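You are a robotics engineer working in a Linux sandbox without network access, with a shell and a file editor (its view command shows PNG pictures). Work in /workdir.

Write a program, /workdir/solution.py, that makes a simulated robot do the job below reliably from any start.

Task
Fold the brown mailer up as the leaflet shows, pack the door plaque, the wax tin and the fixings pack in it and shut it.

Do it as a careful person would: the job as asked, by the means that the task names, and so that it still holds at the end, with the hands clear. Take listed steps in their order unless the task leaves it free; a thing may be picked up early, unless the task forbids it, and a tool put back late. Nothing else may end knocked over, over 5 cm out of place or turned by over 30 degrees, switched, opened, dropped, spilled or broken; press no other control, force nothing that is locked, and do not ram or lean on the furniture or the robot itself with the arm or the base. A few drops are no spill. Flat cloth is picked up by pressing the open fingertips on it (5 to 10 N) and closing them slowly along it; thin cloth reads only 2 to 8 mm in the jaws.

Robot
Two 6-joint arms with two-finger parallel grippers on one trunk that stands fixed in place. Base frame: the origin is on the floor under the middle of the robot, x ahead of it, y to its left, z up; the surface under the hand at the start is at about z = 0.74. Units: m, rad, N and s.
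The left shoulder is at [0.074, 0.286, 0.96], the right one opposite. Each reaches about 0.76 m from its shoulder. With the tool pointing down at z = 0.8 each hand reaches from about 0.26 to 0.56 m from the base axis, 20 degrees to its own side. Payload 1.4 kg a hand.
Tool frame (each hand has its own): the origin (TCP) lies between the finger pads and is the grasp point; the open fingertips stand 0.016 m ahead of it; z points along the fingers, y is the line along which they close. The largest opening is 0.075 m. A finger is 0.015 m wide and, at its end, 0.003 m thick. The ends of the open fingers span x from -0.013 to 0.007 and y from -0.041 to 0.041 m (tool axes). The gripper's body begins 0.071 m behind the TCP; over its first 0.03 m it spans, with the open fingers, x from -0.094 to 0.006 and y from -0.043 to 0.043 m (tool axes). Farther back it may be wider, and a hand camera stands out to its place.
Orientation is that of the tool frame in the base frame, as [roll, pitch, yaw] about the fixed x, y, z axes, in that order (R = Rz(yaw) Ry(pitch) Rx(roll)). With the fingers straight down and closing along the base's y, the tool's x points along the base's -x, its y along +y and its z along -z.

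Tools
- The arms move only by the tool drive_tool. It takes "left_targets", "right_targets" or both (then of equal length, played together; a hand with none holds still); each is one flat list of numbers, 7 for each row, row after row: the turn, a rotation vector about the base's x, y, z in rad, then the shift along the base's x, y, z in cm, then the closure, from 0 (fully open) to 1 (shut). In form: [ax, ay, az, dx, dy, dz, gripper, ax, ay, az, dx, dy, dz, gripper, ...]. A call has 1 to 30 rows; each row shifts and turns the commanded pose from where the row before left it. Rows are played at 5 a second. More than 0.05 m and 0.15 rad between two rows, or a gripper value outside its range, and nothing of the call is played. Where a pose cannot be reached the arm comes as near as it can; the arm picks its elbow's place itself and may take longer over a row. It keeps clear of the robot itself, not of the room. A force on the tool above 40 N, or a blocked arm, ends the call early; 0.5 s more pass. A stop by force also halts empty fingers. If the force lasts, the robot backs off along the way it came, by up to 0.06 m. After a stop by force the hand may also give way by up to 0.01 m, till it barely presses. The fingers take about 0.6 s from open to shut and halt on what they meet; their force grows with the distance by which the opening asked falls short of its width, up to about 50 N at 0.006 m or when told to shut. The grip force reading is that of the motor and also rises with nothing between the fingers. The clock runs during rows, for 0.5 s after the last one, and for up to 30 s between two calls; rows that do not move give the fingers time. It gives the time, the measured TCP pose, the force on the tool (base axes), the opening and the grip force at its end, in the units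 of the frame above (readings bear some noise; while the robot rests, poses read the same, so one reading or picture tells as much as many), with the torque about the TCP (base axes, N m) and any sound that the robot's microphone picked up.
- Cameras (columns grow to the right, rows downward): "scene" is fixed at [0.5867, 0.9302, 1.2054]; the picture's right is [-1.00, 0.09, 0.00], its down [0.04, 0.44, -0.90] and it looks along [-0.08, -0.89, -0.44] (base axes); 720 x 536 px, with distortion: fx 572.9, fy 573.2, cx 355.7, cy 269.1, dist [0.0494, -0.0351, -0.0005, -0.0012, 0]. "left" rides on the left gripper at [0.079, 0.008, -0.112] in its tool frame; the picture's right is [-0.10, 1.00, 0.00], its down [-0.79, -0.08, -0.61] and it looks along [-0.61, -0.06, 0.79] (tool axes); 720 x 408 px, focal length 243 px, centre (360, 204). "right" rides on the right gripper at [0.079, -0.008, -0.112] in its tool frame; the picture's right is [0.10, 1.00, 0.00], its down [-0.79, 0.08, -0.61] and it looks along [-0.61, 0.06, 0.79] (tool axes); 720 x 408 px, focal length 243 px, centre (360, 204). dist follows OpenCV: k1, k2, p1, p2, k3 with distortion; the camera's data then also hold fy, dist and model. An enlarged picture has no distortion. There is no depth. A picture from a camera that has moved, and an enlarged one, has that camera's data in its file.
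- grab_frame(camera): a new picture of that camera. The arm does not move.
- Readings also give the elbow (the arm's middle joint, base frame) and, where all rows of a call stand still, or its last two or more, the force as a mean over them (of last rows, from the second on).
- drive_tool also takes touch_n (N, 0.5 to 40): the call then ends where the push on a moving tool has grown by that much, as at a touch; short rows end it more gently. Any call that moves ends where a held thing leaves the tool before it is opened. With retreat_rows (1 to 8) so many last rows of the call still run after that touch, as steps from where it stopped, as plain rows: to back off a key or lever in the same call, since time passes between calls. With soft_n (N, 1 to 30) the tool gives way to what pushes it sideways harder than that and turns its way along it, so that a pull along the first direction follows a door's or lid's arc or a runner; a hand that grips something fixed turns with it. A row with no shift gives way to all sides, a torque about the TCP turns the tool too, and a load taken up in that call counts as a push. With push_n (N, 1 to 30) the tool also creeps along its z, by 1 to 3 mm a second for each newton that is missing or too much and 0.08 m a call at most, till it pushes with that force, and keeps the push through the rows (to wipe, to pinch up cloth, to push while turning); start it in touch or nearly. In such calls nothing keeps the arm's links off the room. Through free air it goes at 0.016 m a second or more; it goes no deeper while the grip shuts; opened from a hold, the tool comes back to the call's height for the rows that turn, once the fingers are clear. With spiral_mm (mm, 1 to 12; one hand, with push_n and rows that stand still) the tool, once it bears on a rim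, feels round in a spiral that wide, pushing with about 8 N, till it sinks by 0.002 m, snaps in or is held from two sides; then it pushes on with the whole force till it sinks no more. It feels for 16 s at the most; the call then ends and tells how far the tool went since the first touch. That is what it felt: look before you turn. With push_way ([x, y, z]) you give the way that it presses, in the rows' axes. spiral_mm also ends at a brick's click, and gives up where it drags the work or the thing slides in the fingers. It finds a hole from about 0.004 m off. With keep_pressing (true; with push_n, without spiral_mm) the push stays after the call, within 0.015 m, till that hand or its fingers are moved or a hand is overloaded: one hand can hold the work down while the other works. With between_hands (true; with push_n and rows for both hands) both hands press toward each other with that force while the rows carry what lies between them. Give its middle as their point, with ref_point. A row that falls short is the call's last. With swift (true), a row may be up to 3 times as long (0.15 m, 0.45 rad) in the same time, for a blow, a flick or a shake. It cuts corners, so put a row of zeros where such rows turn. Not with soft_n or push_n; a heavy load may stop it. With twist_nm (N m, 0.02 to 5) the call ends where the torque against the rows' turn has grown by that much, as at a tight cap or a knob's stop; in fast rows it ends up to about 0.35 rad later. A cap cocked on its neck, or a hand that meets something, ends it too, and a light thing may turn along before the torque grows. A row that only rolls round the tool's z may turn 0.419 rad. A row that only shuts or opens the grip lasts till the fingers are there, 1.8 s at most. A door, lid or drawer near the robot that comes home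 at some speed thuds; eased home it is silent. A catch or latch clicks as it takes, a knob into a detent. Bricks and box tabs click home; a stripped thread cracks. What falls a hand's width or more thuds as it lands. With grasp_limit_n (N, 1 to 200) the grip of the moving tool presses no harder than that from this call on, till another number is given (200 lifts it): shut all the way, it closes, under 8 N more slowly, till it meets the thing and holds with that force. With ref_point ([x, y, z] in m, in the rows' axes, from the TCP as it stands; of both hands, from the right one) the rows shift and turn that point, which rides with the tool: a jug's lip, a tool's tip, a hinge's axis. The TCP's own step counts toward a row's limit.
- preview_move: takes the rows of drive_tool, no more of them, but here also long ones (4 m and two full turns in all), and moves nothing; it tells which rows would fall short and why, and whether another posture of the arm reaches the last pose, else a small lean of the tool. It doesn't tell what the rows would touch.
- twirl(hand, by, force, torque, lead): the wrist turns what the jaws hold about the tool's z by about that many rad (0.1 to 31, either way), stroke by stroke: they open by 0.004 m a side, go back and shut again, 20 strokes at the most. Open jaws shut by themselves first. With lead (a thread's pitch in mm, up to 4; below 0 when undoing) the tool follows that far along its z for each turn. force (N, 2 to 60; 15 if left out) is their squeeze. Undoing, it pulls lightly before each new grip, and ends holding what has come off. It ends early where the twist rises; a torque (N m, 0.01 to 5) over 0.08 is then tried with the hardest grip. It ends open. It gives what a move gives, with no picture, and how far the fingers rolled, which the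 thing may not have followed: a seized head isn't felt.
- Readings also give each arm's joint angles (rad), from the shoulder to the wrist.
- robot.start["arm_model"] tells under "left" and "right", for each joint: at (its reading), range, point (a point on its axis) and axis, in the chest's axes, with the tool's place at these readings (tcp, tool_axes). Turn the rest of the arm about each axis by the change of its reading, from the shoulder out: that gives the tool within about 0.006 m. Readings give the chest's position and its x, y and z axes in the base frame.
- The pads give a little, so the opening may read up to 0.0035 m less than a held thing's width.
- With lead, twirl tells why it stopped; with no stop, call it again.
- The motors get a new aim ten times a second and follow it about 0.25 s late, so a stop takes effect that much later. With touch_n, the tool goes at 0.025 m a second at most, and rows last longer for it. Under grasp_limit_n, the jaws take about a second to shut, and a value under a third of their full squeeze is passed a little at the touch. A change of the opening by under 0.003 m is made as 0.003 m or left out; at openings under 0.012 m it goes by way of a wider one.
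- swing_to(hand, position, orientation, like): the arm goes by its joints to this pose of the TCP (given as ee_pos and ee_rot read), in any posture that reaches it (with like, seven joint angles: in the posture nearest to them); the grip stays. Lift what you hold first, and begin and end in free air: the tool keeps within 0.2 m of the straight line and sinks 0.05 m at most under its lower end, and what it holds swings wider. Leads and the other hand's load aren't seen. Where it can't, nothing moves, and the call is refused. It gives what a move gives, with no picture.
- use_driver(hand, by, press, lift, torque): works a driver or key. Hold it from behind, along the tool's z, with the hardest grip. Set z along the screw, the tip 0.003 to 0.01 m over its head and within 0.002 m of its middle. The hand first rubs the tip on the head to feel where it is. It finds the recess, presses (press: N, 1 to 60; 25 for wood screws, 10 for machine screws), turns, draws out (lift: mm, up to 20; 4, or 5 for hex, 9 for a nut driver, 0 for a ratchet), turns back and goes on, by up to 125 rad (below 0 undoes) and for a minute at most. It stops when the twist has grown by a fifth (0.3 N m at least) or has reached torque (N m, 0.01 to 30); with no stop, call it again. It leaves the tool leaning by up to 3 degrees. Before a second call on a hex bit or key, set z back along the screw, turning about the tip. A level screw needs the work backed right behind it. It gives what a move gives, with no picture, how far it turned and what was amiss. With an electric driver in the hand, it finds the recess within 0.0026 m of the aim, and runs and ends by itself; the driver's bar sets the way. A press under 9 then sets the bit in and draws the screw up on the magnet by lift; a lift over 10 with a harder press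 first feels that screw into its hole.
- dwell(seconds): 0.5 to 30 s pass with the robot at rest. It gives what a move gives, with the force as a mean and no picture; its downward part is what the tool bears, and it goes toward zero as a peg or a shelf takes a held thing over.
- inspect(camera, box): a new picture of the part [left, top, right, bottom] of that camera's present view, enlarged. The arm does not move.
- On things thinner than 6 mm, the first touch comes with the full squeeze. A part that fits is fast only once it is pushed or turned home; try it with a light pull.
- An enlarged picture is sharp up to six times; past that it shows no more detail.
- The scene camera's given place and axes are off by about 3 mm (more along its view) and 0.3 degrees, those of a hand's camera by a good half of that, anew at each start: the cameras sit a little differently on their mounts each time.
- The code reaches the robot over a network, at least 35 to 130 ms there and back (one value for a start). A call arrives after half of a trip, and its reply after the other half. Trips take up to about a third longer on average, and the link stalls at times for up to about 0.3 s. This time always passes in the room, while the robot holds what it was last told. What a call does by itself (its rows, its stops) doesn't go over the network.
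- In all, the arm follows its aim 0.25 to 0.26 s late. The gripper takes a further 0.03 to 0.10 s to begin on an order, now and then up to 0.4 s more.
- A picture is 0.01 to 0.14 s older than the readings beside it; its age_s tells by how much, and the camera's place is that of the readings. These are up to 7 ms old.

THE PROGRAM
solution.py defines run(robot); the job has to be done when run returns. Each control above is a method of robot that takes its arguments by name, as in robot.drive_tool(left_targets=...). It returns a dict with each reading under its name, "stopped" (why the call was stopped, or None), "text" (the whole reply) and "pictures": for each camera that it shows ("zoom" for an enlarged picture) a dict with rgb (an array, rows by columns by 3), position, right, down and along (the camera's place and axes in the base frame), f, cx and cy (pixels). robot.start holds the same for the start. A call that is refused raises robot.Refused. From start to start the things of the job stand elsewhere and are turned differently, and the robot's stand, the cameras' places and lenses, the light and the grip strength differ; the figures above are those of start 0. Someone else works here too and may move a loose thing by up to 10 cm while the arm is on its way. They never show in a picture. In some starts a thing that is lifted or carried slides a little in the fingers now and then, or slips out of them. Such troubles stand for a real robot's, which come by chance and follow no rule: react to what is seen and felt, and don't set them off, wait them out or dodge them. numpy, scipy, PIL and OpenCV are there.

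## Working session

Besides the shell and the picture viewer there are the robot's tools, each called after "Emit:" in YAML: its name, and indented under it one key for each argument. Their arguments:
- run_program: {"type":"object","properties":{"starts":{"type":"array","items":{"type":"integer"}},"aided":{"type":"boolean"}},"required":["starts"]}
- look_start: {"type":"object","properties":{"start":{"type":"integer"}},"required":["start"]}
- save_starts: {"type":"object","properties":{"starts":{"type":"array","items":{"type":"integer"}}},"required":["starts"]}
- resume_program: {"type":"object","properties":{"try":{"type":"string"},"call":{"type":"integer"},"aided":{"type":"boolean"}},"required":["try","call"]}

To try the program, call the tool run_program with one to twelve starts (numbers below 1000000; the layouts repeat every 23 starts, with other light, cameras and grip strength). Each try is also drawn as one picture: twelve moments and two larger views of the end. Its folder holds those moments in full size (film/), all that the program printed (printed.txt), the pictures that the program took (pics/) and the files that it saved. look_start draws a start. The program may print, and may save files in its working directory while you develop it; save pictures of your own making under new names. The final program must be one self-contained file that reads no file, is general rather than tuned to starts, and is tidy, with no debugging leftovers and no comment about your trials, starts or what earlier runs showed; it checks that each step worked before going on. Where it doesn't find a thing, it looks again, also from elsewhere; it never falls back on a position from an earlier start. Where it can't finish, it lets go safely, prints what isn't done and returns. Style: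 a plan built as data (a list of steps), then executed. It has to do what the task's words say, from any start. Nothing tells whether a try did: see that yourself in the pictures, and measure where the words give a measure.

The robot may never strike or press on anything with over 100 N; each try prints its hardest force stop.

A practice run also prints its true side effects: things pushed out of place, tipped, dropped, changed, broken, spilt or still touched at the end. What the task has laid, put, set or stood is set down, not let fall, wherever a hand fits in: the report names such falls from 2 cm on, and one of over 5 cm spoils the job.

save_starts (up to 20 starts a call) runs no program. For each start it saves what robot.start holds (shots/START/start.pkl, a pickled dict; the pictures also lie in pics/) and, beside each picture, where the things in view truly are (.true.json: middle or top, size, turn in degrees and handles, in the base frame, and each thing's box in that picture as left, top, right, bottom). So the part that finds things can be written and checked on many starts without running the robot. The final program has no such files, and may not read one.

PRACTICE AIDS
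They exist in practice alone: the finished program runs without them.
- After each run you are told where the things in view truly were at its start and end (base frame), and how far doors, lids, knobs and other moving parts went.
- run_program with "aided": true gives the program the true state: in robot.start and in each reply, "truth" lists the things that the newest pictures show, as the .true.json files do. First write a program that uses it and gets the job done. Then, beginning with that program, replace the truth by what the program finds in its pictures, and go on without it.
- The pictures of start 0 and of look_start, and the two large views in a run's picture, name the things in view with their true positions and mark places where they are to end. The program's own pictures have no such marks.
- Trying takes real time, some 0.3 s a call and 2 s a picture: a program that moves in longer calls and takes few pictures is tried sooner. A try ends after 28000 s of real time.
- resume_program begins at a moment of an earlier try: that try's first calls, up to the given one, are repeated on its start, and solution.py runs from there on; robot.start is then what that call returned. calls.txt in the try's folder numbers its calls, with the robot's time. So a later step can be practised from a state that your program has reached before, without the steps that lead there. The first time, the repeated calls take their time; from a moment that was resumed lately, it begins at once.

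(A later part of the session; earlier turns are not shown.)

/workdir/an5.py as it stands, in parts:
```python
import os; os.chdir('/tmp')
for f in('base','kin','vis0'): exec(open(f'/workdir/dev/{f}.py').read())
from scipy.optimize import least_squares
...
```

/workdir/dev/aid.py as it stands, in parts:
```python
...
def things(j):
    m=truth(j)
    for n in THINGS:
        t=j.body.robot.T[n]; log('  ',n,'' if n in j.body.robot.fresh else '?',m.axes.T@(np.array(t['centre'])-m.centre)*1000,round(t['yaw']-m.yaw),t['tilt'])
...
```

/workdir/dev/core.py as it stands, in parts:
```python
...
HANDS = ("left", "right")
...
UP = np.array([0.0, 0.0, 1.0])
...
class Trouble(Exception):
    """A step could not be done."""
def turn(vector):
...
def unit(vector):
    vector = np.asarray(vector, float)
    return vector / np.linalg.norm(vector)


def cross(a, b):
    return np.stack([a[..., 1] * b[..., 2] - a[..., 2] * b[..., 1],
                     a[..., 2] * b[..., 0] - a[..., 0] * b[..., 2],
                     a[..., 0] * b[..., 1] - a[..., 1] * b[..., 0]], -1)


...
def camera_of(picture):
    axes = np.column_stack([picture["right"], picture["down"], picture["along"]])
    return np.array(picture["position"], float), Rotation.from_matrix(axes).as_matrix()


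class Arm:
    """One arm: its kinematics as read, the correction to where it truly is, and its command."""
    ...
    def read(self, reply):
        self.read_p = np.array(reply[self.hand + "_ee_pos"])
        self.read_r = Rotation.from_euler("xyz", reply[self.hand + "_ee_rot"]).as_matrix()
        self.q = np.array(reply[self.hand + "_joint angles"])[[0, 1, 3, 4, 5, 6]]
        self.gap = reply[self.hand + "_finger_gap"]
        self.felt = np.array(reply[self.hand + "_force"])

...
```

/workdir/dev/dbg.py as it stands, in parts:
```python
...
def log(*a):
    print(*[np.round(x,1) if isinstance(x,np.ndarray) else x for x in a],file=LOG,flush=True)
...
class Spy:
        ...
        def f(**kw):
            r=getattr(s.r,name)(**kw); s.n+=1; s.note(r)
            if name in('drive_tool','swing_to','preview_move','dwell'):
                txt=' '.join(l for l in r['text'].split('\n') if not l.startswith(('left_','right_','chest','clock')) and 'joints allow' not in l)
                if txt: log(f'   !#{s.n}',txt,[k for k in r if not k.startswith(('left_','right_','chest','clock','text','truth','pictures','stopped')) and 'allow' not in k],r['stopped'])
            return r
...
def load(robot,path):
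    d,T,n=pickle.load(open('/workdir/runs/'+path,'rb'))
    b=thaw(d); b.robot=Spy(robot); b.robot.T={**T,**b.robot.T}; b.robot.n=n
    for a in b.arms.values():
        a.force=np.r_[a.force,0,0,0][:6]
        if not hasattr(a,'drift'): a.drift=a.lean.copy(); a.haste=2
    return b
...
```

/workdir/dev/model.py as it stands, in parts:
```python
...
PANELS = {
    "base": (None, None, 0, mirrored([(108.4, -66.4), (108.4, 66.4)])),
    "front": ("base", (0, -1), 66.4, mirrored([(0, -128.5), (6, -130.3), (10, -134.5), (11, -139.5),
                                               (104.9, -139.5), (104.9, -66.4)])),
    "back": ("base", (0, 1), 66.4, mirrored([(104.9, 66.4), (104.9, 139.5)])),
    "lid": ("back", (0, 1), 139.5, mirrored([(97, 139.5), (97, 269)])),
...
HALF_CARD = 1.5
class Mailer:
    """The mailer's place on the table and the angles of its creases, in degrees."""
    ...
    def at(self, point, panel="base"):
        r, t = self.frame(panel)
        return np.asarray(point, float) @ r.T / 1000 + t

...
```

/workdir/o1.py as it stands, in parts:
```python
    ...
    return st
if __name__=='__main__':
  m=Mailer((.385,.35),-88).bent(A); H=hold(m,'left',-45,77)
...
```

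View /workdir/v/a.jpg

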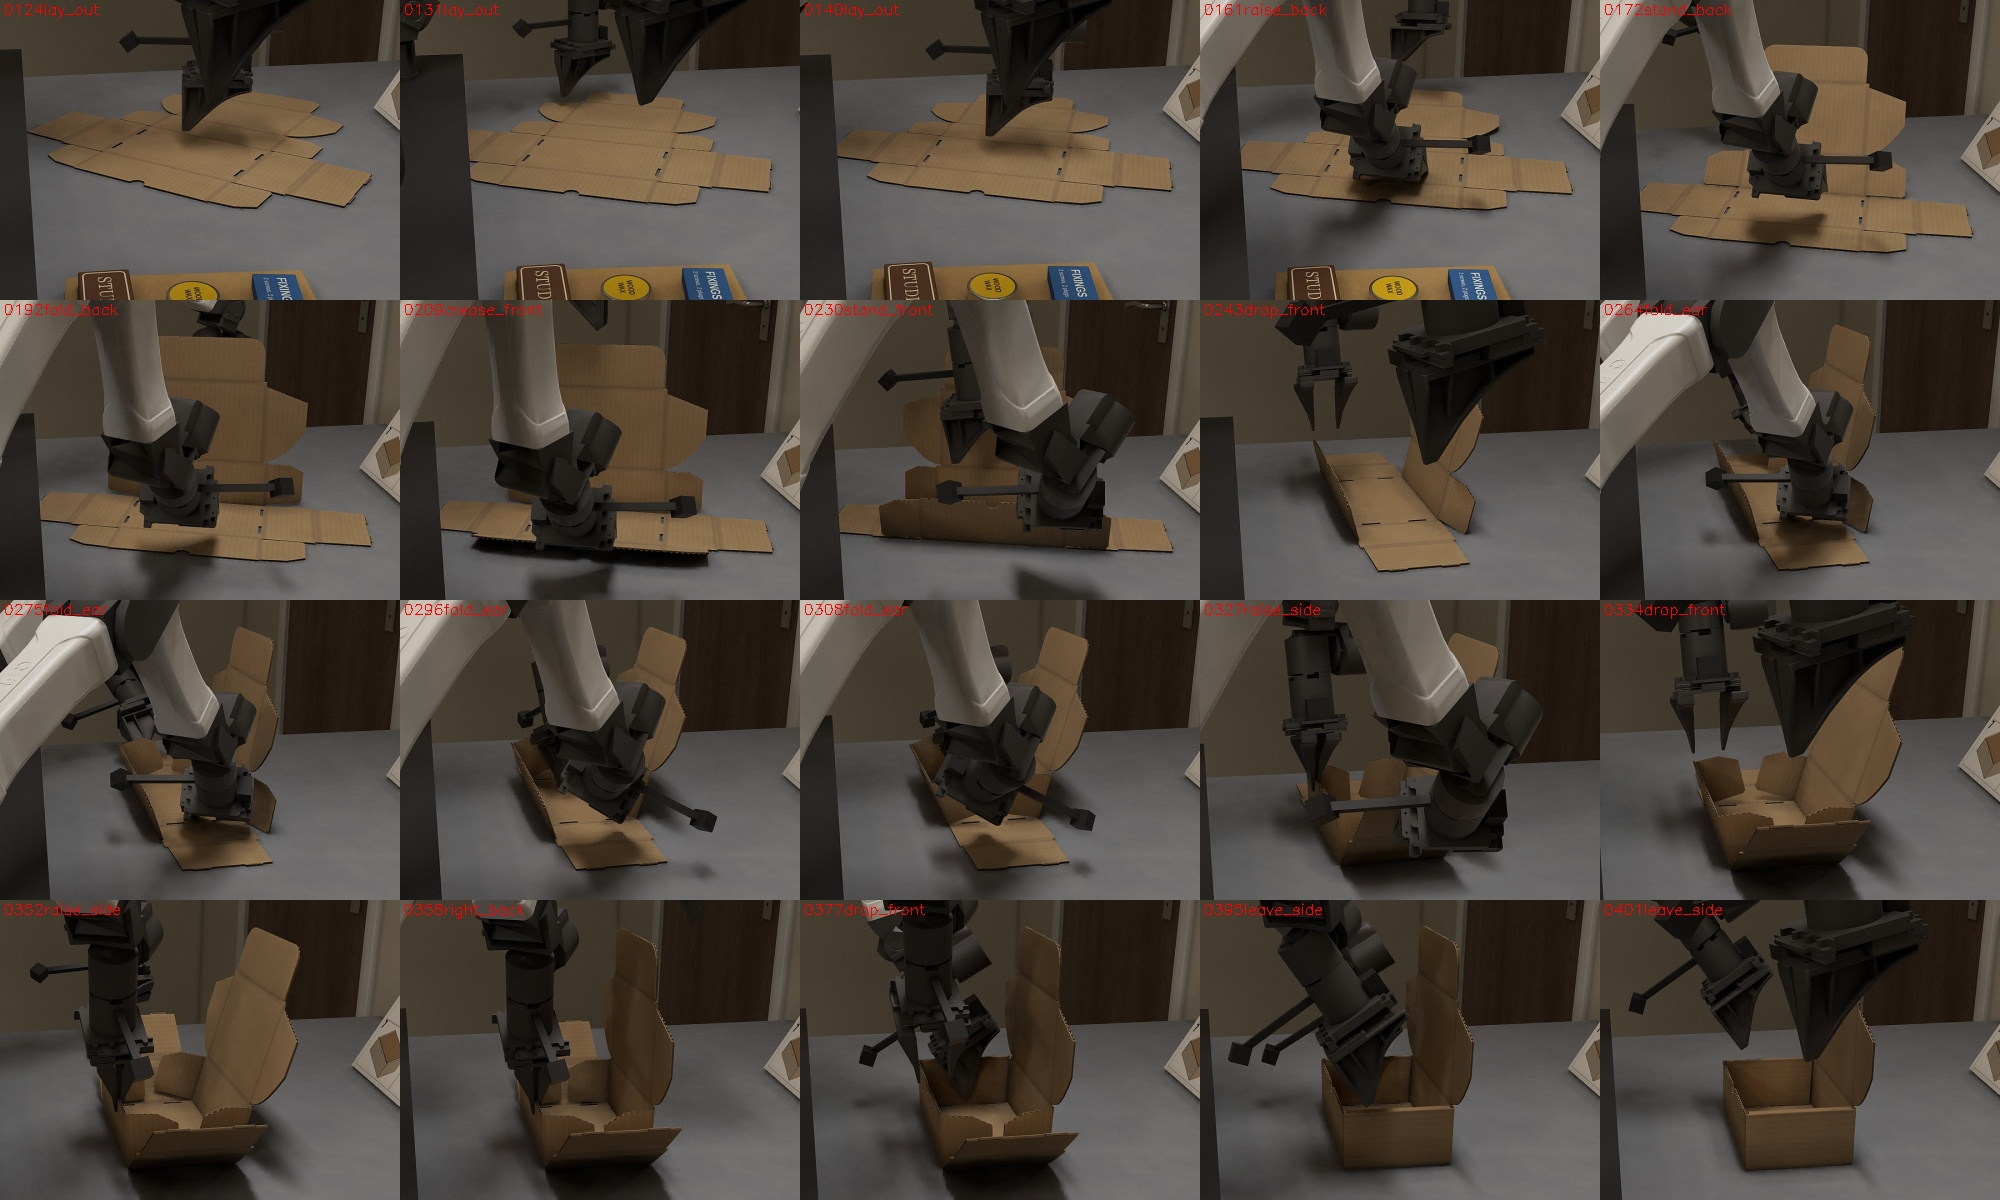

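```bash
cd /workdir
python3 - <<'P'
import pickle,cv2,numpy as np,glob
def L(f,k): return cv2.imdecode(pickle.load(open(f,'rb'))['pics'][k]['jpg'],1)[:,:,::-1]
for s in (30,31,36):
    print(s,[(f[-8:-4],''.join(k[0] for k in pickle.load(open(f,'rb'))['pics'])) for f in sorted(glob.glob(f'runs/082_start{s}/look*.pkl'))][-16:])
a=L('runs/082_start30/look0334.pkl','zoom')[250:500,150:510];b=L('runs/082_start30/look0140.pkl','zoom')[170:420,360:720]
c=L('runs/082_start30/look0334.pkl','left');d=L('runs/082_start30/look0334.pkl','right') if 'right' in pickle.load(open('runs/082_start30/look0334.pkl','rb'))['pics'] else c*0
cv2.imwrite('v/a.jpg',np.vstack([np.hstack([cv2.resize(x,(720,500),interpolation=cv2.INTER_CUBIC) for x in (a,b)]),np.hstack([c,d])]))
P
```

```text
30 [('0172', 'zlr'), ('0192', 'zlr'), ('0209', 'zlr'), ('0230', 'zlr'), ('0243', 'zlr'), ('0264', 'zlr'), ('0275', 'zlr'), ('0296', 'zlr'), ('0308', 'zlr'), ('0327', 'zlr'), ('0334', 'zlr'), ('0352', 'zlr'), ('0358', 'zr'), ('0377', 'zlr'), ('0395', 'zlr'), ('0401', 'zlr')]
31 [('0150', 'zlr'), ('0172', 'zlr'), ('0188', 'zlr'), ('0210', 'zlr'), ('0223', 'zlr'), ('0243', 'zlr'), ('0254', 'zlr'), ('0274', 'zlr'), ('0286', 'zlr'), ('0305', 'zlr'), ('0312', 'zlr'), ('0330', 'zlr'), ('0336', 'zr'), ('0355', 'zlr'), ('0373', 'zlr'), ('0379', 'zlr')]
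36 [('0123', 'z'), ('0143', 'zlr'), ('0155', 'zlr'), ('0174', 'zlr'), ('0189', 'zlr'), ('0210', 'zlr'), ('0223', 'zlr'), ('0243', 'zlr'), ('0254', 'zlr'), ('0275', 'zlr'), ('0286', 'zlr'), ('0305', 'zlr'), ('0312', 'zlr'), ('0330', 'zlr'), ('0336', 'zr'), ('0360', 'zlr')]
```

View /workdir/v/a.jpg

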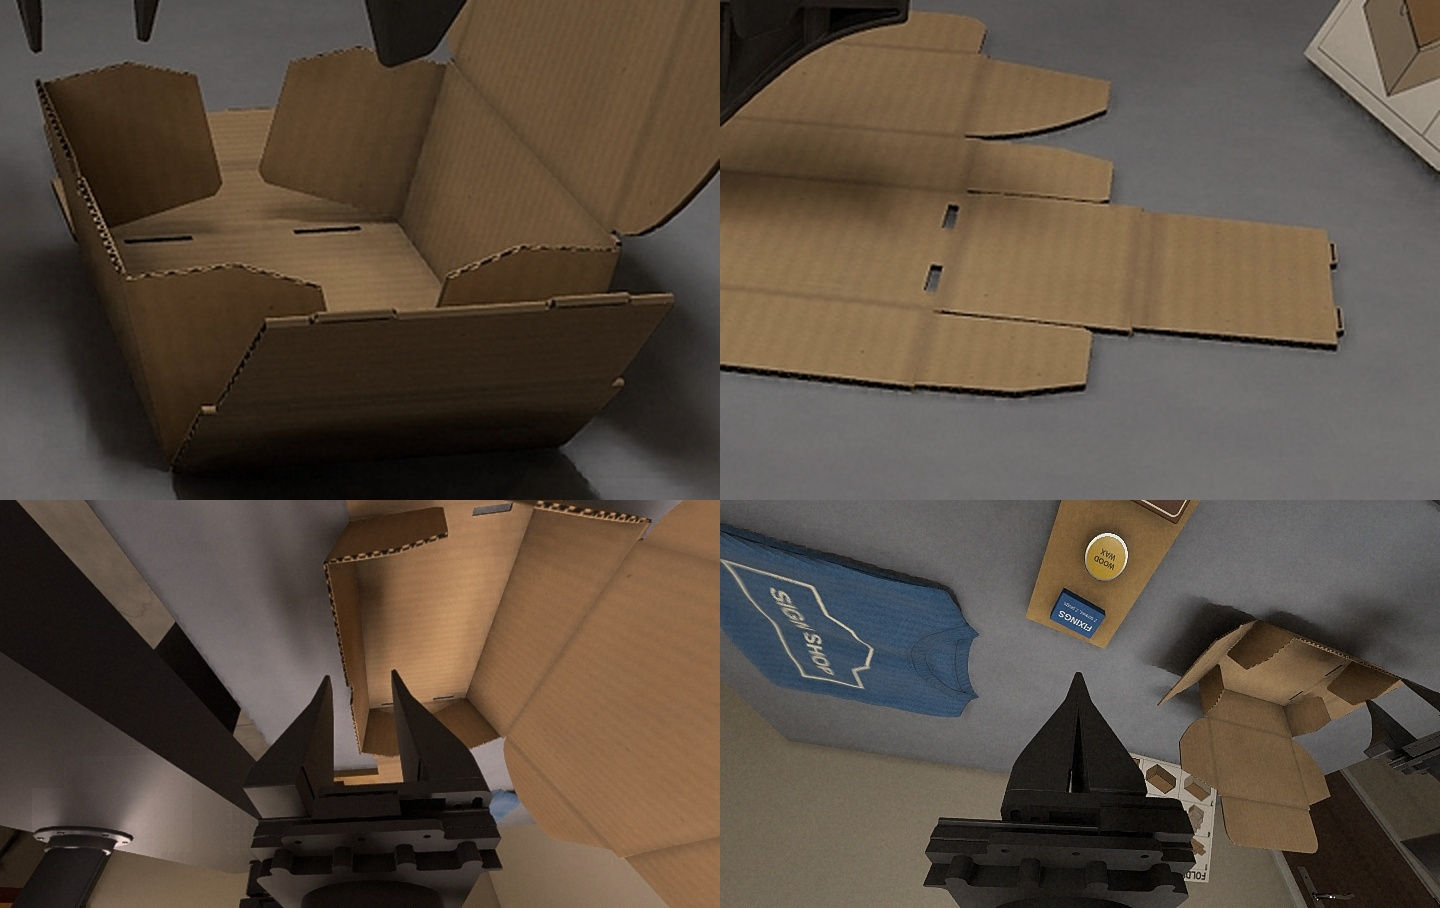

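```bash
cd /workdir && cat > dev/vision.py <<'E'


NAMES = list(PANELS)
LABELS = np.full((720, 720), -1, np.int16)
for index, (_, _, _, outline) in enumerate(PANELS.values()):
    cv2.fillPoly(LABELS, [np.round(np.add(outline, 360)).astype(np.int32)], index)


def lineage(panel):
    return [panel] + lineage(PANELS[panel][0]) if panel else []


def edge_points(spacing=6):
    """Points along the blank's cut edges and creases: their panel, place, outward way, and whether on a crease."""
    found = []
    for index, (panel, (parent, way, crease, outline)) in enumerate(PANELS.items()):
        children = [PANELS[name][1:] for name in PANELS if PANELS[name][0] == panel]
        corners = np.array(outline, float)
        for a, b in zip(corners, np.roll(corners, -1, 0)):
            count = int(np.linalg.norm(b - a) / spacing)
            for point in np.linspace(a, b, 2 * count + 1)[1::2]:
                if not any(abs(point @ w - c) < 0.1 and cv2.pointPolygonTest(np.float32(o), point, True) > -1 for w, c, o in children):
                    found.append((index, [*point, 0], unit([b[1] - a[1], a[0] - b[0], 0]), bool(parent) and abs(point @ way - crease) < 0.1))
    return [np.array(column) for column in zip(*found)]


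EDGE_PANEL, EDGE_POINT, EDGE_OUT, EDGE_CREASE = edge_points()
MOVED_BY = np.array([[hinge in lineage(panel) for hinge in NAMES[1:]] for panel in NAMES])


class View:
    """A picture with its camera's place, how far that may be off (m, rad), and the arms' balls that hide things."""

    def __init__(self, picture, place, axes, doubt, balls):
        self.place, self.axes, self.doubt = place, axes, np.repeat(doubt, 3)
        self.focal, self.middle = picture["f"], np.array([picture["cx"], picture["cy"]]) - 0.5
        self.rgb = cv2.GaussianBlur(picture["rgb"].astype(np.float32), (0, 0), 0.7)
        self.warmth = (self.rgb[..., 0] - self.rgb[..., 2]) / (self.rgb.sum(2) + 20)
        layers = np.log(self.rgb.mean(2) + 10) / 0.07, self.warmth / 0.02
        self.slopes = np.dstack([cv2.Sobel(layer, -1, *order, scale=1 / 8) for layer in layers for order in ((1, 0), (0, 1))])
        apart = np.linalg.norm(balls[0] - place, axis=1) > 0.05
        self.balls = balls[0][apart] - place, balls[1][apart] + 0.003

    def project(self, points):
        local = (points - self.place) @ self.axes
        return local[..., :2] / np.maximum(local[..., 2:], 1e-3) * self.focal + self.middle

    def sample(self, layer, pixels):
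        return cv2.remap(layer, np.clip(pixels, -9, 9999).astype(np.float32), None, cv2.INTER_LINEAR)

    def shows(self, points):
        """Which points lie in the picture with no arm before them."""
        pixels, rays = self.project(points), points - self.place
        seen = ((pixels > 3) & (pixels < np.array(self.warmth.shape[::-1]) - 4)).all(1)
        length = np.linalg.norm(rays[seen], axis=1)[:, None]
        centres, radii = self.balls
        along = rays[seen] @ centres.T / length
        seen[seen] = ~((along > 0) & (along < length) & ((centres ** 2).sum(1) - along ** 2 < radii ** 2)).any(1)
        return seen

    def shifted(self, by):
        moved = copy.copy(self)
        moved.place, moved.axes = self.place + by[:3], turn(by[3:]) @ self.axes
        return moved

    def edges(self, m):
        """The mailer's edges that show: points, tangents, ways across them as seen from here, and panels."""
        turns, shifts = [np.array(part) for part in zip(*map(m.frame, NAMES))]
        r, angle = turns[EDGE_PANEL], np.array([m.angles[name] for name in NAMES])[EDGE_PANEL]
        points = np.einsum("nij,nj->ni", r, EDGE_POINT / 1000) + shifts[EDGE_PANEL]
        out, normal = np.einsum("nij,nj->ni", r, EDGE_OUT), r[:, :, 2]
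        back = self.place - points
        back /= np.linalg.norm(back, axis=1)[:, None]
        face = np.sign((back * normal).sum(1))[:, None] * HALF_CARD / 1000
        points -= out * np.maximum(face, 0) * (EDGE_CREASE * np.tan(np.radians(np.clip(angle, 0, 100)) / 2))[:, None]
        rim = ~EDGE_CREASE & ((back * out).sum(1) > 0.3)
        which = np.r_[np.flatnonzero(~EDGE_CREASE | (angle > 35)), np.flatnonzero(rim)]
        points = points[which] + (normal * face)[which] * np.where(np.arange(len(which)) < len(which) - rim.sum(), 1, -1)[:, None]
        eye, local = np.einsum("pi,pij->pj", self.place - shifts, turns)[:, None], (points - shifts[:, None]) @ turns
        part = local[..., 2:] / (local[..., 2:] - eye[..., 2:] + 1e-12)
        pierced = np.clip((local + (eye - local) * part)[..., :2] * 1000 + 360.5, 0, 719).astype(int)
        panels = np.arange(len(NAMES))[:, None]
        hidden = ((part[..., 0] > 0) & (part[..., 0] < 1) & (LABELS[pierced[..., 1], pierced[..., 0]] == panels) & (panels != EDGE_PANEL[which])).any(0)
        tangent = cross(normal, out)[which]
        across = cross(tangent, back[which])
        length = np.linalg.norm(across, axis=1)
        keep = ~hidden & (length > 0.3) & self.shows(points)
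        across *= (np.sign(face[which, 0]) / (length + 1e-9))[:, None]
        return points[keep], tangent[keep], across[keep], EDGE_PANEL[which][keep]

    def profiles(self, points, tangent, across, offsets):
        """How plainly the picture shows an edge of card at each offset across each point, from 0 to 1."""
        pixels = self.project(points[:, None] + across[:, None] * offsets[:, None])
        along = self.project(points + tangent * 0.002) - self.project(points)
        normal = along[:, ::-1] * [1, -1] / (np.linalg.norm(along, axis=1)[:, None] + 1e-9)
        slopes = sum(self.sample(self.slopes, pixels + along[:, None] * k) for k in (-1, 0, 1)).reshape(*pixels.shape, 2) / 3
        step, slant = [np.linalg.norm(np.einsum("nsck,nk->nsc", slopes, way), axis=2) for way in (normal, normal[:, ::-1] * [1, -1])]
        strength = np.maximum(step - 1.5 * slant - 0.15, 0) * (step >= np.maximum(np.roll(step, 1, 1), np.roll(step, -1, 1)))
        inward = self.project(points - across * 0.001) - self.project(points)
        inward *= (2.5 / (np.linalg.norm(inward, axis=1) + 1e-9))[:, None]
        card = np.clip(self.sample(self.warmth, pixels + inward[:, None]) / 0.06 - 0.6, 0.15, 1)
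        return strength / (strength + 0.4) * card


def measure(m, views, reach, width):
    """For each edge point in each view: how it moves with each unknown, its profile, its weight and its panel."""
    offsets = np.arange(-reach, reach + 0.1, 0.5) / 1000
    hinges = [(m.along([way[1], -way[0], 0], parent), m.at([*np.multiply(way, crease), 0], parent)) for parent, way, crease, _ in list(PANELS.values())[1:]]
    axes, pivots = map(np.array, zip((UP, m.centre), *hinges))
    found = []
    for k, view in enumerate(views):
        points, tangent, across, panels = view.edges(m)
        if len(points):
            turning = np.einsum("npi,ni->np", cross(axes, points[:, None] - pivots), across) * np.radians(1)
            camera = np.zeros((len(points), 6 * len(views)))
            camera[:, 6 * k:6 * k + 6] = -np.c_[across, cross(points - view.place, across)]
            weight = np.minimum(1, view.focal * (0.0006 + width / 4000) / np.linalg.norm(points - view.place, axis=1))
            found.append((np.c_[across[:, :2], turning[:, 0], turning[:, 1:] * MOVED_BY[panels], camera] * 1000,
                          view.profiles(points, tangent, across, offsets), weight * 0.6, panels))
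    if not found:
        raise Trouble("the mailer does not show")
    moves, peaks, weights, panels = map(np.concatenate, zip(*found))
    kernel = np.exp(-0.5 * (np.arange(-int(6 * width), int(6 * width) + 1) / 2 / width) ** 2)
    padded = np.pad(peaks, ((0, 0), (len(kernel) // 2,) * 2))
    spread = np.zeros_like(peaks)
    for i, factor in enumerate(kernel):
        np.maximum(spread, padded[:, i:i + len(offsets)] * factor, out=spread)
    return moves, np.pad(spread[:, 1:-1], ((0, 0), (1, 1))), weights, panels


def matches(profiles, offsets):
    """The profiles' values at these offsets (mm), one column for each try."""
    column = offsets * 2 + profiles.shape[1] // 2
    rows = np.broadcast_to(np.arange(len(profiles))[:, None], column.shape)
    return cv2.remap(profiles.astype(np.float32, copy=False), column.astype(np.float32), rows.astype(np.float32), cv2.INTER_LINEAR)


class Fit:
    """The mailer fitted to the edges in some views, from a guess and the doubt in its place (m), yaw and angles."""

    def __init__(self, guess, views, doubts, stages=((45, 4), (25, 2.5), (10, 1.5), (4, 0.7))):
        scale = np.r_[doubts["place"], doubts["place"], doubts["yaw"], [doubts[name] for name in NAMES[1:]],
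                      np.concatenate([view.doubt for view in views])]
        self.m, self.views, x = guess, views, np.zeros(len(scale))
        for reach, width in stages:
            moves, profiles, weights, panels = measure(self.m, self.views, reach, width)
            moves, begun = moves * scale, x
            for _ in range(3):
                near = weights * matches(profiles, (moves @ (x - begun))[:, None])[:, 0]
                self.firmness = (moves.T * near) @ moves / width ** 2 + np.eye(len(x))
                ways = np.vstack([np.eye(len(x)), np.linalg.inv(self.firmness), np.linalg.eigh(self.firmness)[1].T])
                for way in ways / np.linalg.norm(ways, axis=1)[:, None]:
                    rate = moves @ way
                    steps = np.linspace(-1, 1, 25) ** 3 * min(3.5, reach / (np.abs(rate).max() + 1e-9))
                    score = weights @ matches(profiles, (moves @ (x - begun))[:, None] + rate[:, None] * steps)
                    x = x + way * steps[np.argmax(score - steps * (x @ way) - steps ** 2 / 2)]
            change = x * scale
            self.m = Mailer(guess.centre[:2] + change[:2], guess.yaw + change[2],
                            {**guess.angles, **{name: guess.angles[name] + by for name, by in zip(NAMES[1:], change[3:])}})
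            self.views = [view.shifted(by) for view, by in zip(views, change[2 + len(NAMES):].reshape(-1, 6))]
        _, profiles, weights, panels = measure(self.m, self.views, 4, 1.2)
        hits = profiles[:, profiles.shape[1] // 2]
        self.score = weights @ (hits - 0.3) - x @ x / 2
        self.support = {name: (weights * hits)[panels == i].sum() / (weights[panels == i].sum() + 1) for i, name in enumerate(NAMES)}
        self.overall = weights @ hits / (weights.sum() + 10)
        self.covariance = np.linalg.inv(self.firmness) * np.outer(scale, scale)
        self.doubt = dict(zip(["place", "yaw"] + NAMES[1:], np.sqrt(np.diag(self.covariance))[1:]))
E
cat > dev/vt.py <<'E'
import pickle,glob,sys,time,copy
for f in ('core','model','vision'): exec(open(f'/workdir/dev/{f}.py').read())
np.set_printoptions(suppress=True,linewidth=200,precision=1)
ST=pickle.load(open('/workdir/shots/0/start.pkl','rb')); ARMS={h:Arm(h,ST) for h in HANDS}
def abbr(p): return ''.join(w[0] for w in p.split()).upper() if ' ' in p else p
def load(f,which='zlr'):
    d=pickle.load(open(f,'rb')); B=[]
    for h in HANDS:
        a=ARMS[h]; a.error=d['arms'][h]['error']; c,r=a.balls(d['arms'][h]['q'][None],d['arms'][h]['gap']); B.append((c[0],r))
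    balls=np.vstack([b[0] for b in B]),np.concatenate([b[1] for b in B]); V=[]
    for k,p in d['pics'].items():
        if k[0] not in which: continue
        p['rgb']=cv2.imdecode(p['jpg'],1)
        V.append(View(p,*(camera_of(p) if k=='zoom' else d['arms'][k]['cam']),(.003,.005) if k=='zoom' else (.002,.006),balls))
    return d,Mailer(*d['m']),V
def draw(m,v):
    im=np.ascontiguousarray(v.rgb[:,:,::-1].astype('u1')); P=v.edges(m)[0]
    for x in v.project(P): cv2.circle(im,tuple(int(t) for t in np.round(x*16)),14,(0,255,0),-1,cv2.LINE_AA,4)
    o=np.zeros((540,720,3),'u1'); o[:im.shape[0],:im.shape[1]]=im[:540,:720]; return o
def jitter(m,rg,k=1):
    A={p:a+k*rg.normal()*(1 if abs(a)<1 else 2 if p in('lid','tuck') else 5) for p,a in m.angles.items()}; A['base']=0
    return Mailer(m.centre[:2]+rg.normal(size=2)*.005*k,m.yaw+rg.normal()*1.5*k,A)
def doubts(m): return {**{p:1.5 if abs(a)<1 else 4 if p in('lid','tuck') else 7 for p,a in m.angles.items()},'place':.008,'yaw':2.5}
def err(e,m): return f"{(e.centre-m.centre)[:2]*1000} {e.yaw-m.yaw:.1f} "+' '.join(f"{abbr(p)}{e.angles[p]-a:+.0f}" for p,a in m.angles.items() if abs(e.angles[p]-a)>2.5)
if __name__=='__main__':
    rg=np.random.default_rng(0)
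    for f in sorted(glob.glob(sys.argv[1]))[-int(sys.argv[2]):]:
        d,m,V=load(f,sys.argv[3]); t=time.time(); F=Fit(jitter(m,rg),V,doubts(m))
        print(f[-8:-4],d['tag'][:8],err(F.m,m),f'| {F.score:.0f} {F.overall:.2f} {time.time()-t:.1f}s')
E
OMP_NUM_THREADS=1 python3 dev/vt.py 'runs/082_start30/look*' 19 zlr
```

```text
0131 lay_out [-2.1  3.1] -0.1  | 111 0.69 0.2s
0140 lay_out [-2.4  2.8] 0.4  | 127 0.75 0.1s
0161 raise_ba [-0.2 -0.3] -0.4  | 124 0.69 0.3s
0172 stand_ba [0.9 2.1] 0.2  | 174 0.74 0.3s
0192 fold_bac [0.5 0.1] 0.1  | 156 0.76 0.2s
0209 crease_f [ 3.  -0.6] 0.1  | 120 0.68 0.3s
0230 stand_fr [ 1.1 -1.6] -0.1  | 154 0.70 0.3s
0243 drop_fro [ 1.1 -0.2] -0.2  | 186 0.69 0.4s
0264 fold_ear [-1.8 -0.3] -0.1 back+5 | 154 0.70 0.3s
0275 fold_ear [-1.8  0.3] 0.0  | 168 0.69 0.3s
0296 fold_ear [0.5 0.4] 0.0  | 183 0.72 0.3s
0308 fold_ear [ 0.1 -0.4] -0.3 RBE+3 | 165 0.70 0.3s
0327 raise_si [ 0.8 -0.4] -0.1 RFE-3 RT-4 | 133 0.63 0.3s
0334 drop_fro [ 0.2 -2.3] 0.1 RT-9 RI+7 | 219 0.68 0.5s
0352 raise_si [-1.   0.3] 0.2 RT+4 RI-5 LI-3 | 213 0.69 0.4s
0358 right_ba [-2.2  1.2] 0.0 RI-3 LBE+6 LO-3 LI-4 | 162 0.71 0.2s
0377 drop_fro [0.1 1.4] -0.1 RFE-3 LFE-4 LT-5 LI+4 | 193 0.71 0.3s
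0395 leave_si [0.1 0. ] -0.0 RFE-4 RBE+8 RT+5 RI-7 LFE+12 LBE-3 | 189 0.70 0.3s
0401 leave_si [ 0.3 -1.4] 0.2 RFE-12 RBE+10 LFE-4 LBE+9 LT-9 LI+10 | 179 0.62 0.4s
```

```bash
cd /workdir
cat > dev/vt2.py <<'E'
exec(open('/workdir/dev/vt.py').read().split("if __name__")[0])
rg=np.random.default_rng(1)
for which in sys.argv[2].split(','):
  R=[]
  for f in sorted(glob.glob(sys.argv[1])):
    d,m,V=load(f,which)
    if not V or d['tag'] in('begin','lay_out'): continue
    F0=Fit(m,V,doubts(m)); 
    for k in (1,2):
        F=Fit(jitter(m,rg,k),V,doubts(m)); e=np.linalg.norm(F.m.centre-m.centre)*1000; top=np.linalg.norm(F.m.at([0,300,0],'tuck')-m.at([0,300,0],'tuck'))*1000
        R.append((k,e,abs(F.m.yaw-m.yaw),top,abs(F.m.angles['front']-m.angles['front']),F0.score-F.score))
        if which=='zlr' and (e>4.5 or top>9 or abs(F.m.yaw-m.yaw)>1.2): print(f[14:],k,d['tag'][:8],err(F.m,m),f'| {F.score:.0f} vs {F0.score:.0f} {F.overall:.2f} top{top:.0f}')
  R=np.array(R)
  for k in (1,2): print(which,k,np.percentile(R[R[:,0]==k,1:],[50,90,100],axis=0).T.round(1).tolist())
E
OMP_NUM_THREADS=1 python3 dev/vt2.py 'runs/082_start*/look*' zlr,z,lr
```

```text
26/look0141.pkl 2 raise_ba [-7.7  5.4] 0.7 tuck-4 RI+3 LW+4 | 89 vs 98 0.70 top13
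30/look0264.pkl 1 fold_ear [-1.9  0.7] -0.1 back+4 | 156 vs 156 0.71 top17
30/look0264.pkl 2 fold_ear [-2.  -0.3] 0.1 back+4 | 148 vs 156 0.71 top17
30/look0401.pkl 2 leave_si [ 1.1 -0.5] 0.3 back-21 lid-8 RBE+4 RT+14 RI-6 LFE+8 LBE+6 | 82 vs 193 0.45 top107
31/look0243.pkl 2 fold_ear [-2.6  1.6] 0.1 RT+4 LI-4 | 117 vs 126 0.69 top9
36/look0155.pkl 1 stand_ba [2.6 4.5] 0.6  | 118 vs 119 0.61 top5
36/look0174.pkl 1 fold_bac [3.7 3.6] 0.5  | 133 vs 135 0.68 top5
36/look0174.pkl 2 fold_bac [3.7 3.5] 0.9 back+22 lid+7 tuck+9 RBE-11 LBE-7 | 16 vs 135 0.36 top106
36/look0189.pkl 2 crease_f [4.4 1.1] 0.3 LT-3 | 134 vs 143 0.65 top4
36/look0243.pkl 1 fold_ear [-0.9  4.1] 0.2 back-3 | 184 vs 189 0.75 top13
36/look0243.pkl 2 fold_ear [-1.  4.] 0.2 back-3 | 175 vs 189 0.73 top13
36/look0254.pkl 1 fold_ear [-0.9  4.7] 0.3  | 180 vs 184 0.74 top5
36/look0254.pkl 2 fold_ear [5.2 6.7] 0.7 front-15 back-18 tuck+3 RFE+5 LFE-14 LBE-4 LW-4 LI-3 | 38 vs 184 0.39 top80
36/look0336.pkl 1 right_ba [-2.5  3.9] -0.3 LBE+4 LO-4 | 187 vs 188 0.72 top4
36/look0336.pkl 2 right_ba [-3.2  4.6] -0.2 LBE+3 LO-4 LT-4 LI+4 | 175 vs 188 0.72 top5
36/look0360.pkl 1 drop_fro [-3.7  3.7] -0.2 RT-3 LFE-4 LBE-3 LI+4 | 101 vs 105 0.55 top9
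36/look0360.pkl 2 drop_fro [-3.1  4.3] -0.0 front-3 back+3 RT-8 RI+9 LFE+10 LBE-6 LO+3 LT-6 LI+3 | 96 vs 105 0.56 top12
40/look0124.pkl 2 raise_ba [-9.6  5. ] -0.6  | 85 vs 96 0.67 top8
zlr 1 [[1.8, 4.4, 5.2], [0.1, 0.4, 0.6], [2.1, 5.6, 17.1], [0.3, 0.7, 1.3], [3.2, 6.8, 13.3]]
zlr 2 [[1.6, 5.0, 10.8], [0.2, 0.6, 0.9], [2.0, 13.1, 107.3], [0.3, 0.9, 15.0], [12.1, 29.9, 146.5]]
z 1 [[2.7, 4.5, 5.7], [0.2, 0.4, 0.7], [3.1, 8.9, 87.3], [0.3, 1.0, 13.2], [2.7, 6.9, 27.0]]
z 2 [[4.6, 8.8, 16.2], [0.2, 0.5, 6.8], [4.2, 14.0, 101.2], [0.5, 2.0, 24.8], [10.0, 20.2, 68.5]]
lr 1 [[2.2, 4.8, 6.6], [0.1, 0.4, 0.7], [2.6, 6.2, 17.7], [0.3, 0.9, 3.4], [2.0, 4.9, 12.9]]
lr 2 [[2.2, 5.4, 11.6], [0.2, 0.4, 0.7], [2.9, 20.6, 65.6], [0.3, 1.8, 30.6], [10.9, 38.1, 68.3]]
```

```bash
cd /workdir
python3 - <<'P'
import pickle,cv2,numpy as np,glob,json
np.set_printoptions(suppress=True,linewidth=200,precision=2)
print(json.load(open('shots/0/pics/000_scene.true.json'))if 0 else '',glob.glob('runs/082_start*/find*'))
S={};tiles=[]
for i in range(23):
    st=pickle.load(open(f'shots/{i}/start.pkl','rb'))
    for cam in('scene','right'):
        J=json.load(open(f'shots/{i}/pics/000_{cam}.true.json')); J=J if isinstance(J,list) else J.get('things',J.get('truth'))
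        p=st['pictures'][cam]
        for t in J:
            if t['name'] in('door plaque','wax tin','fixings pack') and cam=='scene':
                P=np.array(t['centre'])+[0,0,.008]; d=P-p['position']; xy=np.array([d@p['right'],d@p['down']])/(d@p['along']); r2=xy@xy; xy*=1+p['dist'][0]*r2+p['dist'][1]*r2*r2; x,y=(xy*p['f']+[p['cx'],p['cy']]).astype(int)
                if t['name']=='wax tin': tiles.append(cv2.resize(cv2.getRectSubPix(p['rgb'],(150,70),(int(x),int(y))),(375,175),interpolation=cv2.INTER_CUBIC))
tiles+=[tiles[0]*0]*(-len(tiles)%4)
im=np.vstack([np.hstack(tiles[i:i+4]) for i in range(0,len(tiles),4)])
f=glob.glob('runs/082_start*/find*');row=np.hstack([cv2.imdecode(pickle.load(open(x,'rb'))['pic']['jpg'],1) for x in sorted(f)[-2:]]);row=np.pad(row,((0,0),(0,1500-row.shape[1]),(0,0)))
cv2.imwrite('v/a.jpg',np.vstack([im,row])[:,:,::-1])
P
```

```text
 ['runs/082_start30/find0404.pkl', 'runs/082_start31/find0390.pkl', 'runs/082_start31/find0382.pkl']
```

View /workdir/v/a.jpg

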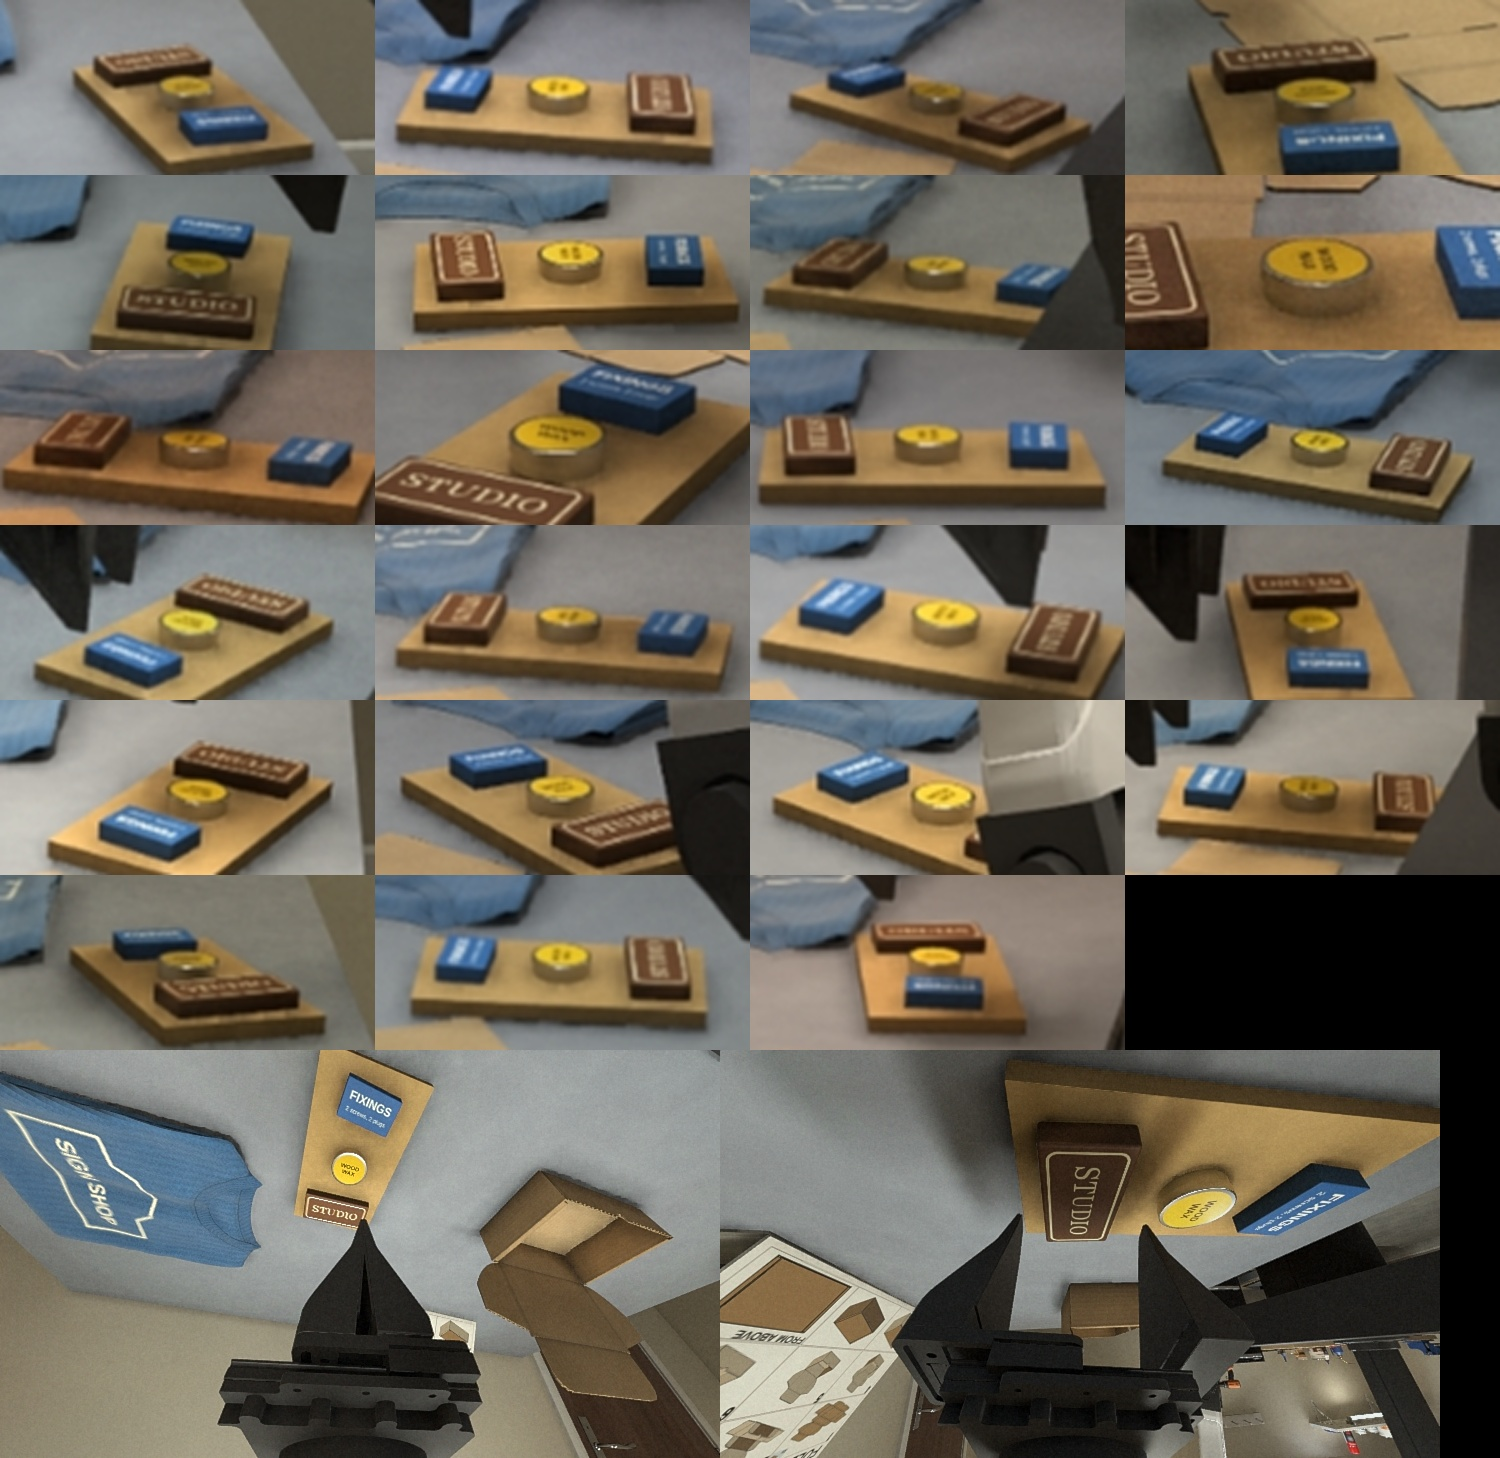

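```bash
cd /workdir && python3 - <<'P'
import pickle,cv2,numpy as np,glob,json
np.set_printoptions(suppress=True,linewidth=200,precision=2)
J=json.load(open('shots/3/pics/000_right.true.json'));J=J if isinstance(J,list) else J.get('things',J.get('truth'));print([t for t in J if t['name']=='wax tin'],[t['name'] for t in J if 'mailer' not in t['name']])
S={}
def proj(p,P):
    d=P-p['position']; z=d@p['along']; return np.c_[d@p['right']/z*p['f']+p['cx'],d@p['down']/z*p['f']+p['cy']],z
G=np.array([[x,y,.74] for x in np.arange(.3,.66,.02) for y in np.arange(-.5,.7,.02)])
for i in range(23):
    st=pickle.load(open(f'shots/{i}/start.pkl','rb'))
    for cam in('scene','right'):
        J=json.load(open(f'shots/{i}/pics/000_{cam}.true.json')); J=J if isinstance(J,list) else J.get('things',J.get('truth'))
        p=st['pictures'][cam]; L=np.log(cv2.GaussianBlur(p['rgb'],(0,0),.7)+8.); F=np.dstack([L[...,0]-L[...,1],L[...,2]-L[...,1],L.mean(2)])
        xy,z=proj(p,G); ok=(z>0)&(xy>0).all(1)&(xy<F.shape[1::-1]).all(1); s=F[xy[ok,1].astype(int),xy[ok,0].astype(int)]; s=s[s[:,2]>np.percentile(s[:,2],75)-.5]
        c=np.zeros(2)
        for _ in range(3): k=np.argsort(np.linalg.norm(s[:,:2]-c,axis=1))[:len(s)//3]; w=np.median(s[k],0); c=w[:2]
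        S.setdefault(('table',cam),[]).append(w)
        for t in J:
            b=[v for k,v in t.items() if 'box' in k]
            if b and ('mailer' not in t['name'] or t['name']=='brown mailer lid'):
                l,tp,r,bt=b[0]; R=F[int(tp+(bt-tp)*.15):int(bt-(bt-tp)*.4),int(l+(r-l)*.25):int(r-(r-l)*.25)].reshape(-1,3)
                if len(R)>30 and l>2 and tp>2: S.setdefault((t['name'],cam),[]).append(np.median(R,0)-w)
            if t['name']=='order board' and b:
                l,tp,r,bt=map(int,b[0]); R=(F[tp:bt,l:r].reshape(-1,3)-w); R=R[(R[:,1]<-.25)&(R[:,2]>-.3)]
                if len(R)>30: S.setdefault(('board2',cam),[]).append(np.median(R,0))
for k in sorted(S): print(k,len(S[k]),np.percentile(S[k],[5,25,50,75,95],axis=0).T.round(2).tolist())
P
```

```text
[{'name': 'wax tin', 'centre': [0.329, -0.225, 0.765], 'size': [0.05, 0.05, 0.016], 'yaw': -176.0, 'tilt': 0, 'foot_top_z': [0.757, 0.773], 'box': [313, 110, 348, 146]}] ['door plaque', 'wax tin', 'fixings pack', 'order board']
('blue t-shirt', 'right') 3 [[-0.28, -0.27, -0.27, -0.24, -0.22], [0.19, 0.2, 0.21, 0.21, 0.21], [-0.44, -0.44, -0.43, -0.41, -0.41]]
('blue t-shirt', 'scene') 3 [[-0.17, -0.16, -0.15, -0.11, -0.08], [0.08, 0.1, 0.14, 0.14, 0.15], [-0.33, -0.28, -0.21, -0.18, -0.16]]
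('board2', 'right') 16 [[0.2, 0.21, 0.21, 0.22, 0.22], [-0.43, -0.43, -0.42, -0.42, -0.4], [-0.21, -0.19, -0.14, -0.13, -0.03]]
('board2', 'scene') 16 [[0.19, 0.2, 0.21, 0.21, 0.22], [-0.44, -0.43, -0.42, -0.41, -0.37], [-0.21, -0.18, -0.12, -0.08, -0.04]]
('brown mailer lid', 'right') 2 [[0.17, 0.17, 0.18, 0.18, 0.18], [-0.31, -0.31, -0.31, -0.31, -0.3], [-0.07, -0.06, -0.04, -0.02, -0.01]]
('brown mailer lid', 'scene') 2 [[0.17, 0.17, 0.18, 0.18, 0.18], [-0.32, -0.32, -0.31, -0.31, -0.3], [-0.08, -0.06, -0.03, -0.0, 0.02]]
('door plaque', 'right') 21 [[0.26, 0.26, 0.27, 0.29, 0.32], [-0.33, -0.31, -0.28, -0.23, -0.21], [-0.69, -0.65, -0.55, -0.46, -0.39]]
('door plaque', 'scene') 22 [[0.26, 0.26, 0.28, 0.29, 0.31], [-0.36, -0.34, -0.33, -0.32, -0.29], [-0.74, -0.58, -0.48, -0.31, -0.26]]
('fixings pack', 'right') 21 [[-0.39, -0.34, -0.29, -0.24, -0.2], [0.2, 0.24, 0.28, 0.31, 0.33], [-0.46, -0.32, -0.26, -0.22, -0.12]]
('fixings pack', 'scene') 23 [[-0.32, -0.31, -0.29, -0.26, -0.25], [0.23, 0.25, 0.26, 0.27, 0.28], [-0.43, -0.28, -0.23, -0.08, 0.01]]
('order board', 'right') 7 [[0.09, 0.17, 0.22, 0.23, 0.24], [-0.44, -0.43, -0.42, -0.23, -0.14], [-0.48, -0.46, -0.43, -0.32, -0.29]]
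('order board', 'scene') 16 [[0.19, 0.21, 0.22, 0.23, 0.23], [-0.46, -0.44, -0.43, -0.4, -0.39], [-0.59, -0.48, -0.39, -0.35, -0.15]]
('table', 'right') 23 [[-0.04, -0.01, 0.01, 0.02, 0.04], [-0.07, -0.04, -0.02, 0.01, 0.02], [4.87, 4.94, 5.0, 5.06, 5.16]]
('table', 'scene') 23 [[-0.05, -0.01, 0.01, 0.02, 0.08], [-0.07, -0.05, -0.02, 0.0, 0.04], [4.83, 4.88, 4.97, 5.08, 5.1]]
('wax tin', 'right') 23 [[0.08, 0.13, 0.2, 0.21, 0.22], [-1.26, -0.97, -0.9, -0.75, -0.22], [-0.49, -0.31, -0.14, -0.03, 0.32]]
('wax tin', 'scene') 23 [[0.15, 0.18, 0.19, 0.22, 0.23], [-1.3, -1.18, -1.1, -0.94, -0.76], [-0.59, -0.39, -0.24, -0.07, 0.01]]
```

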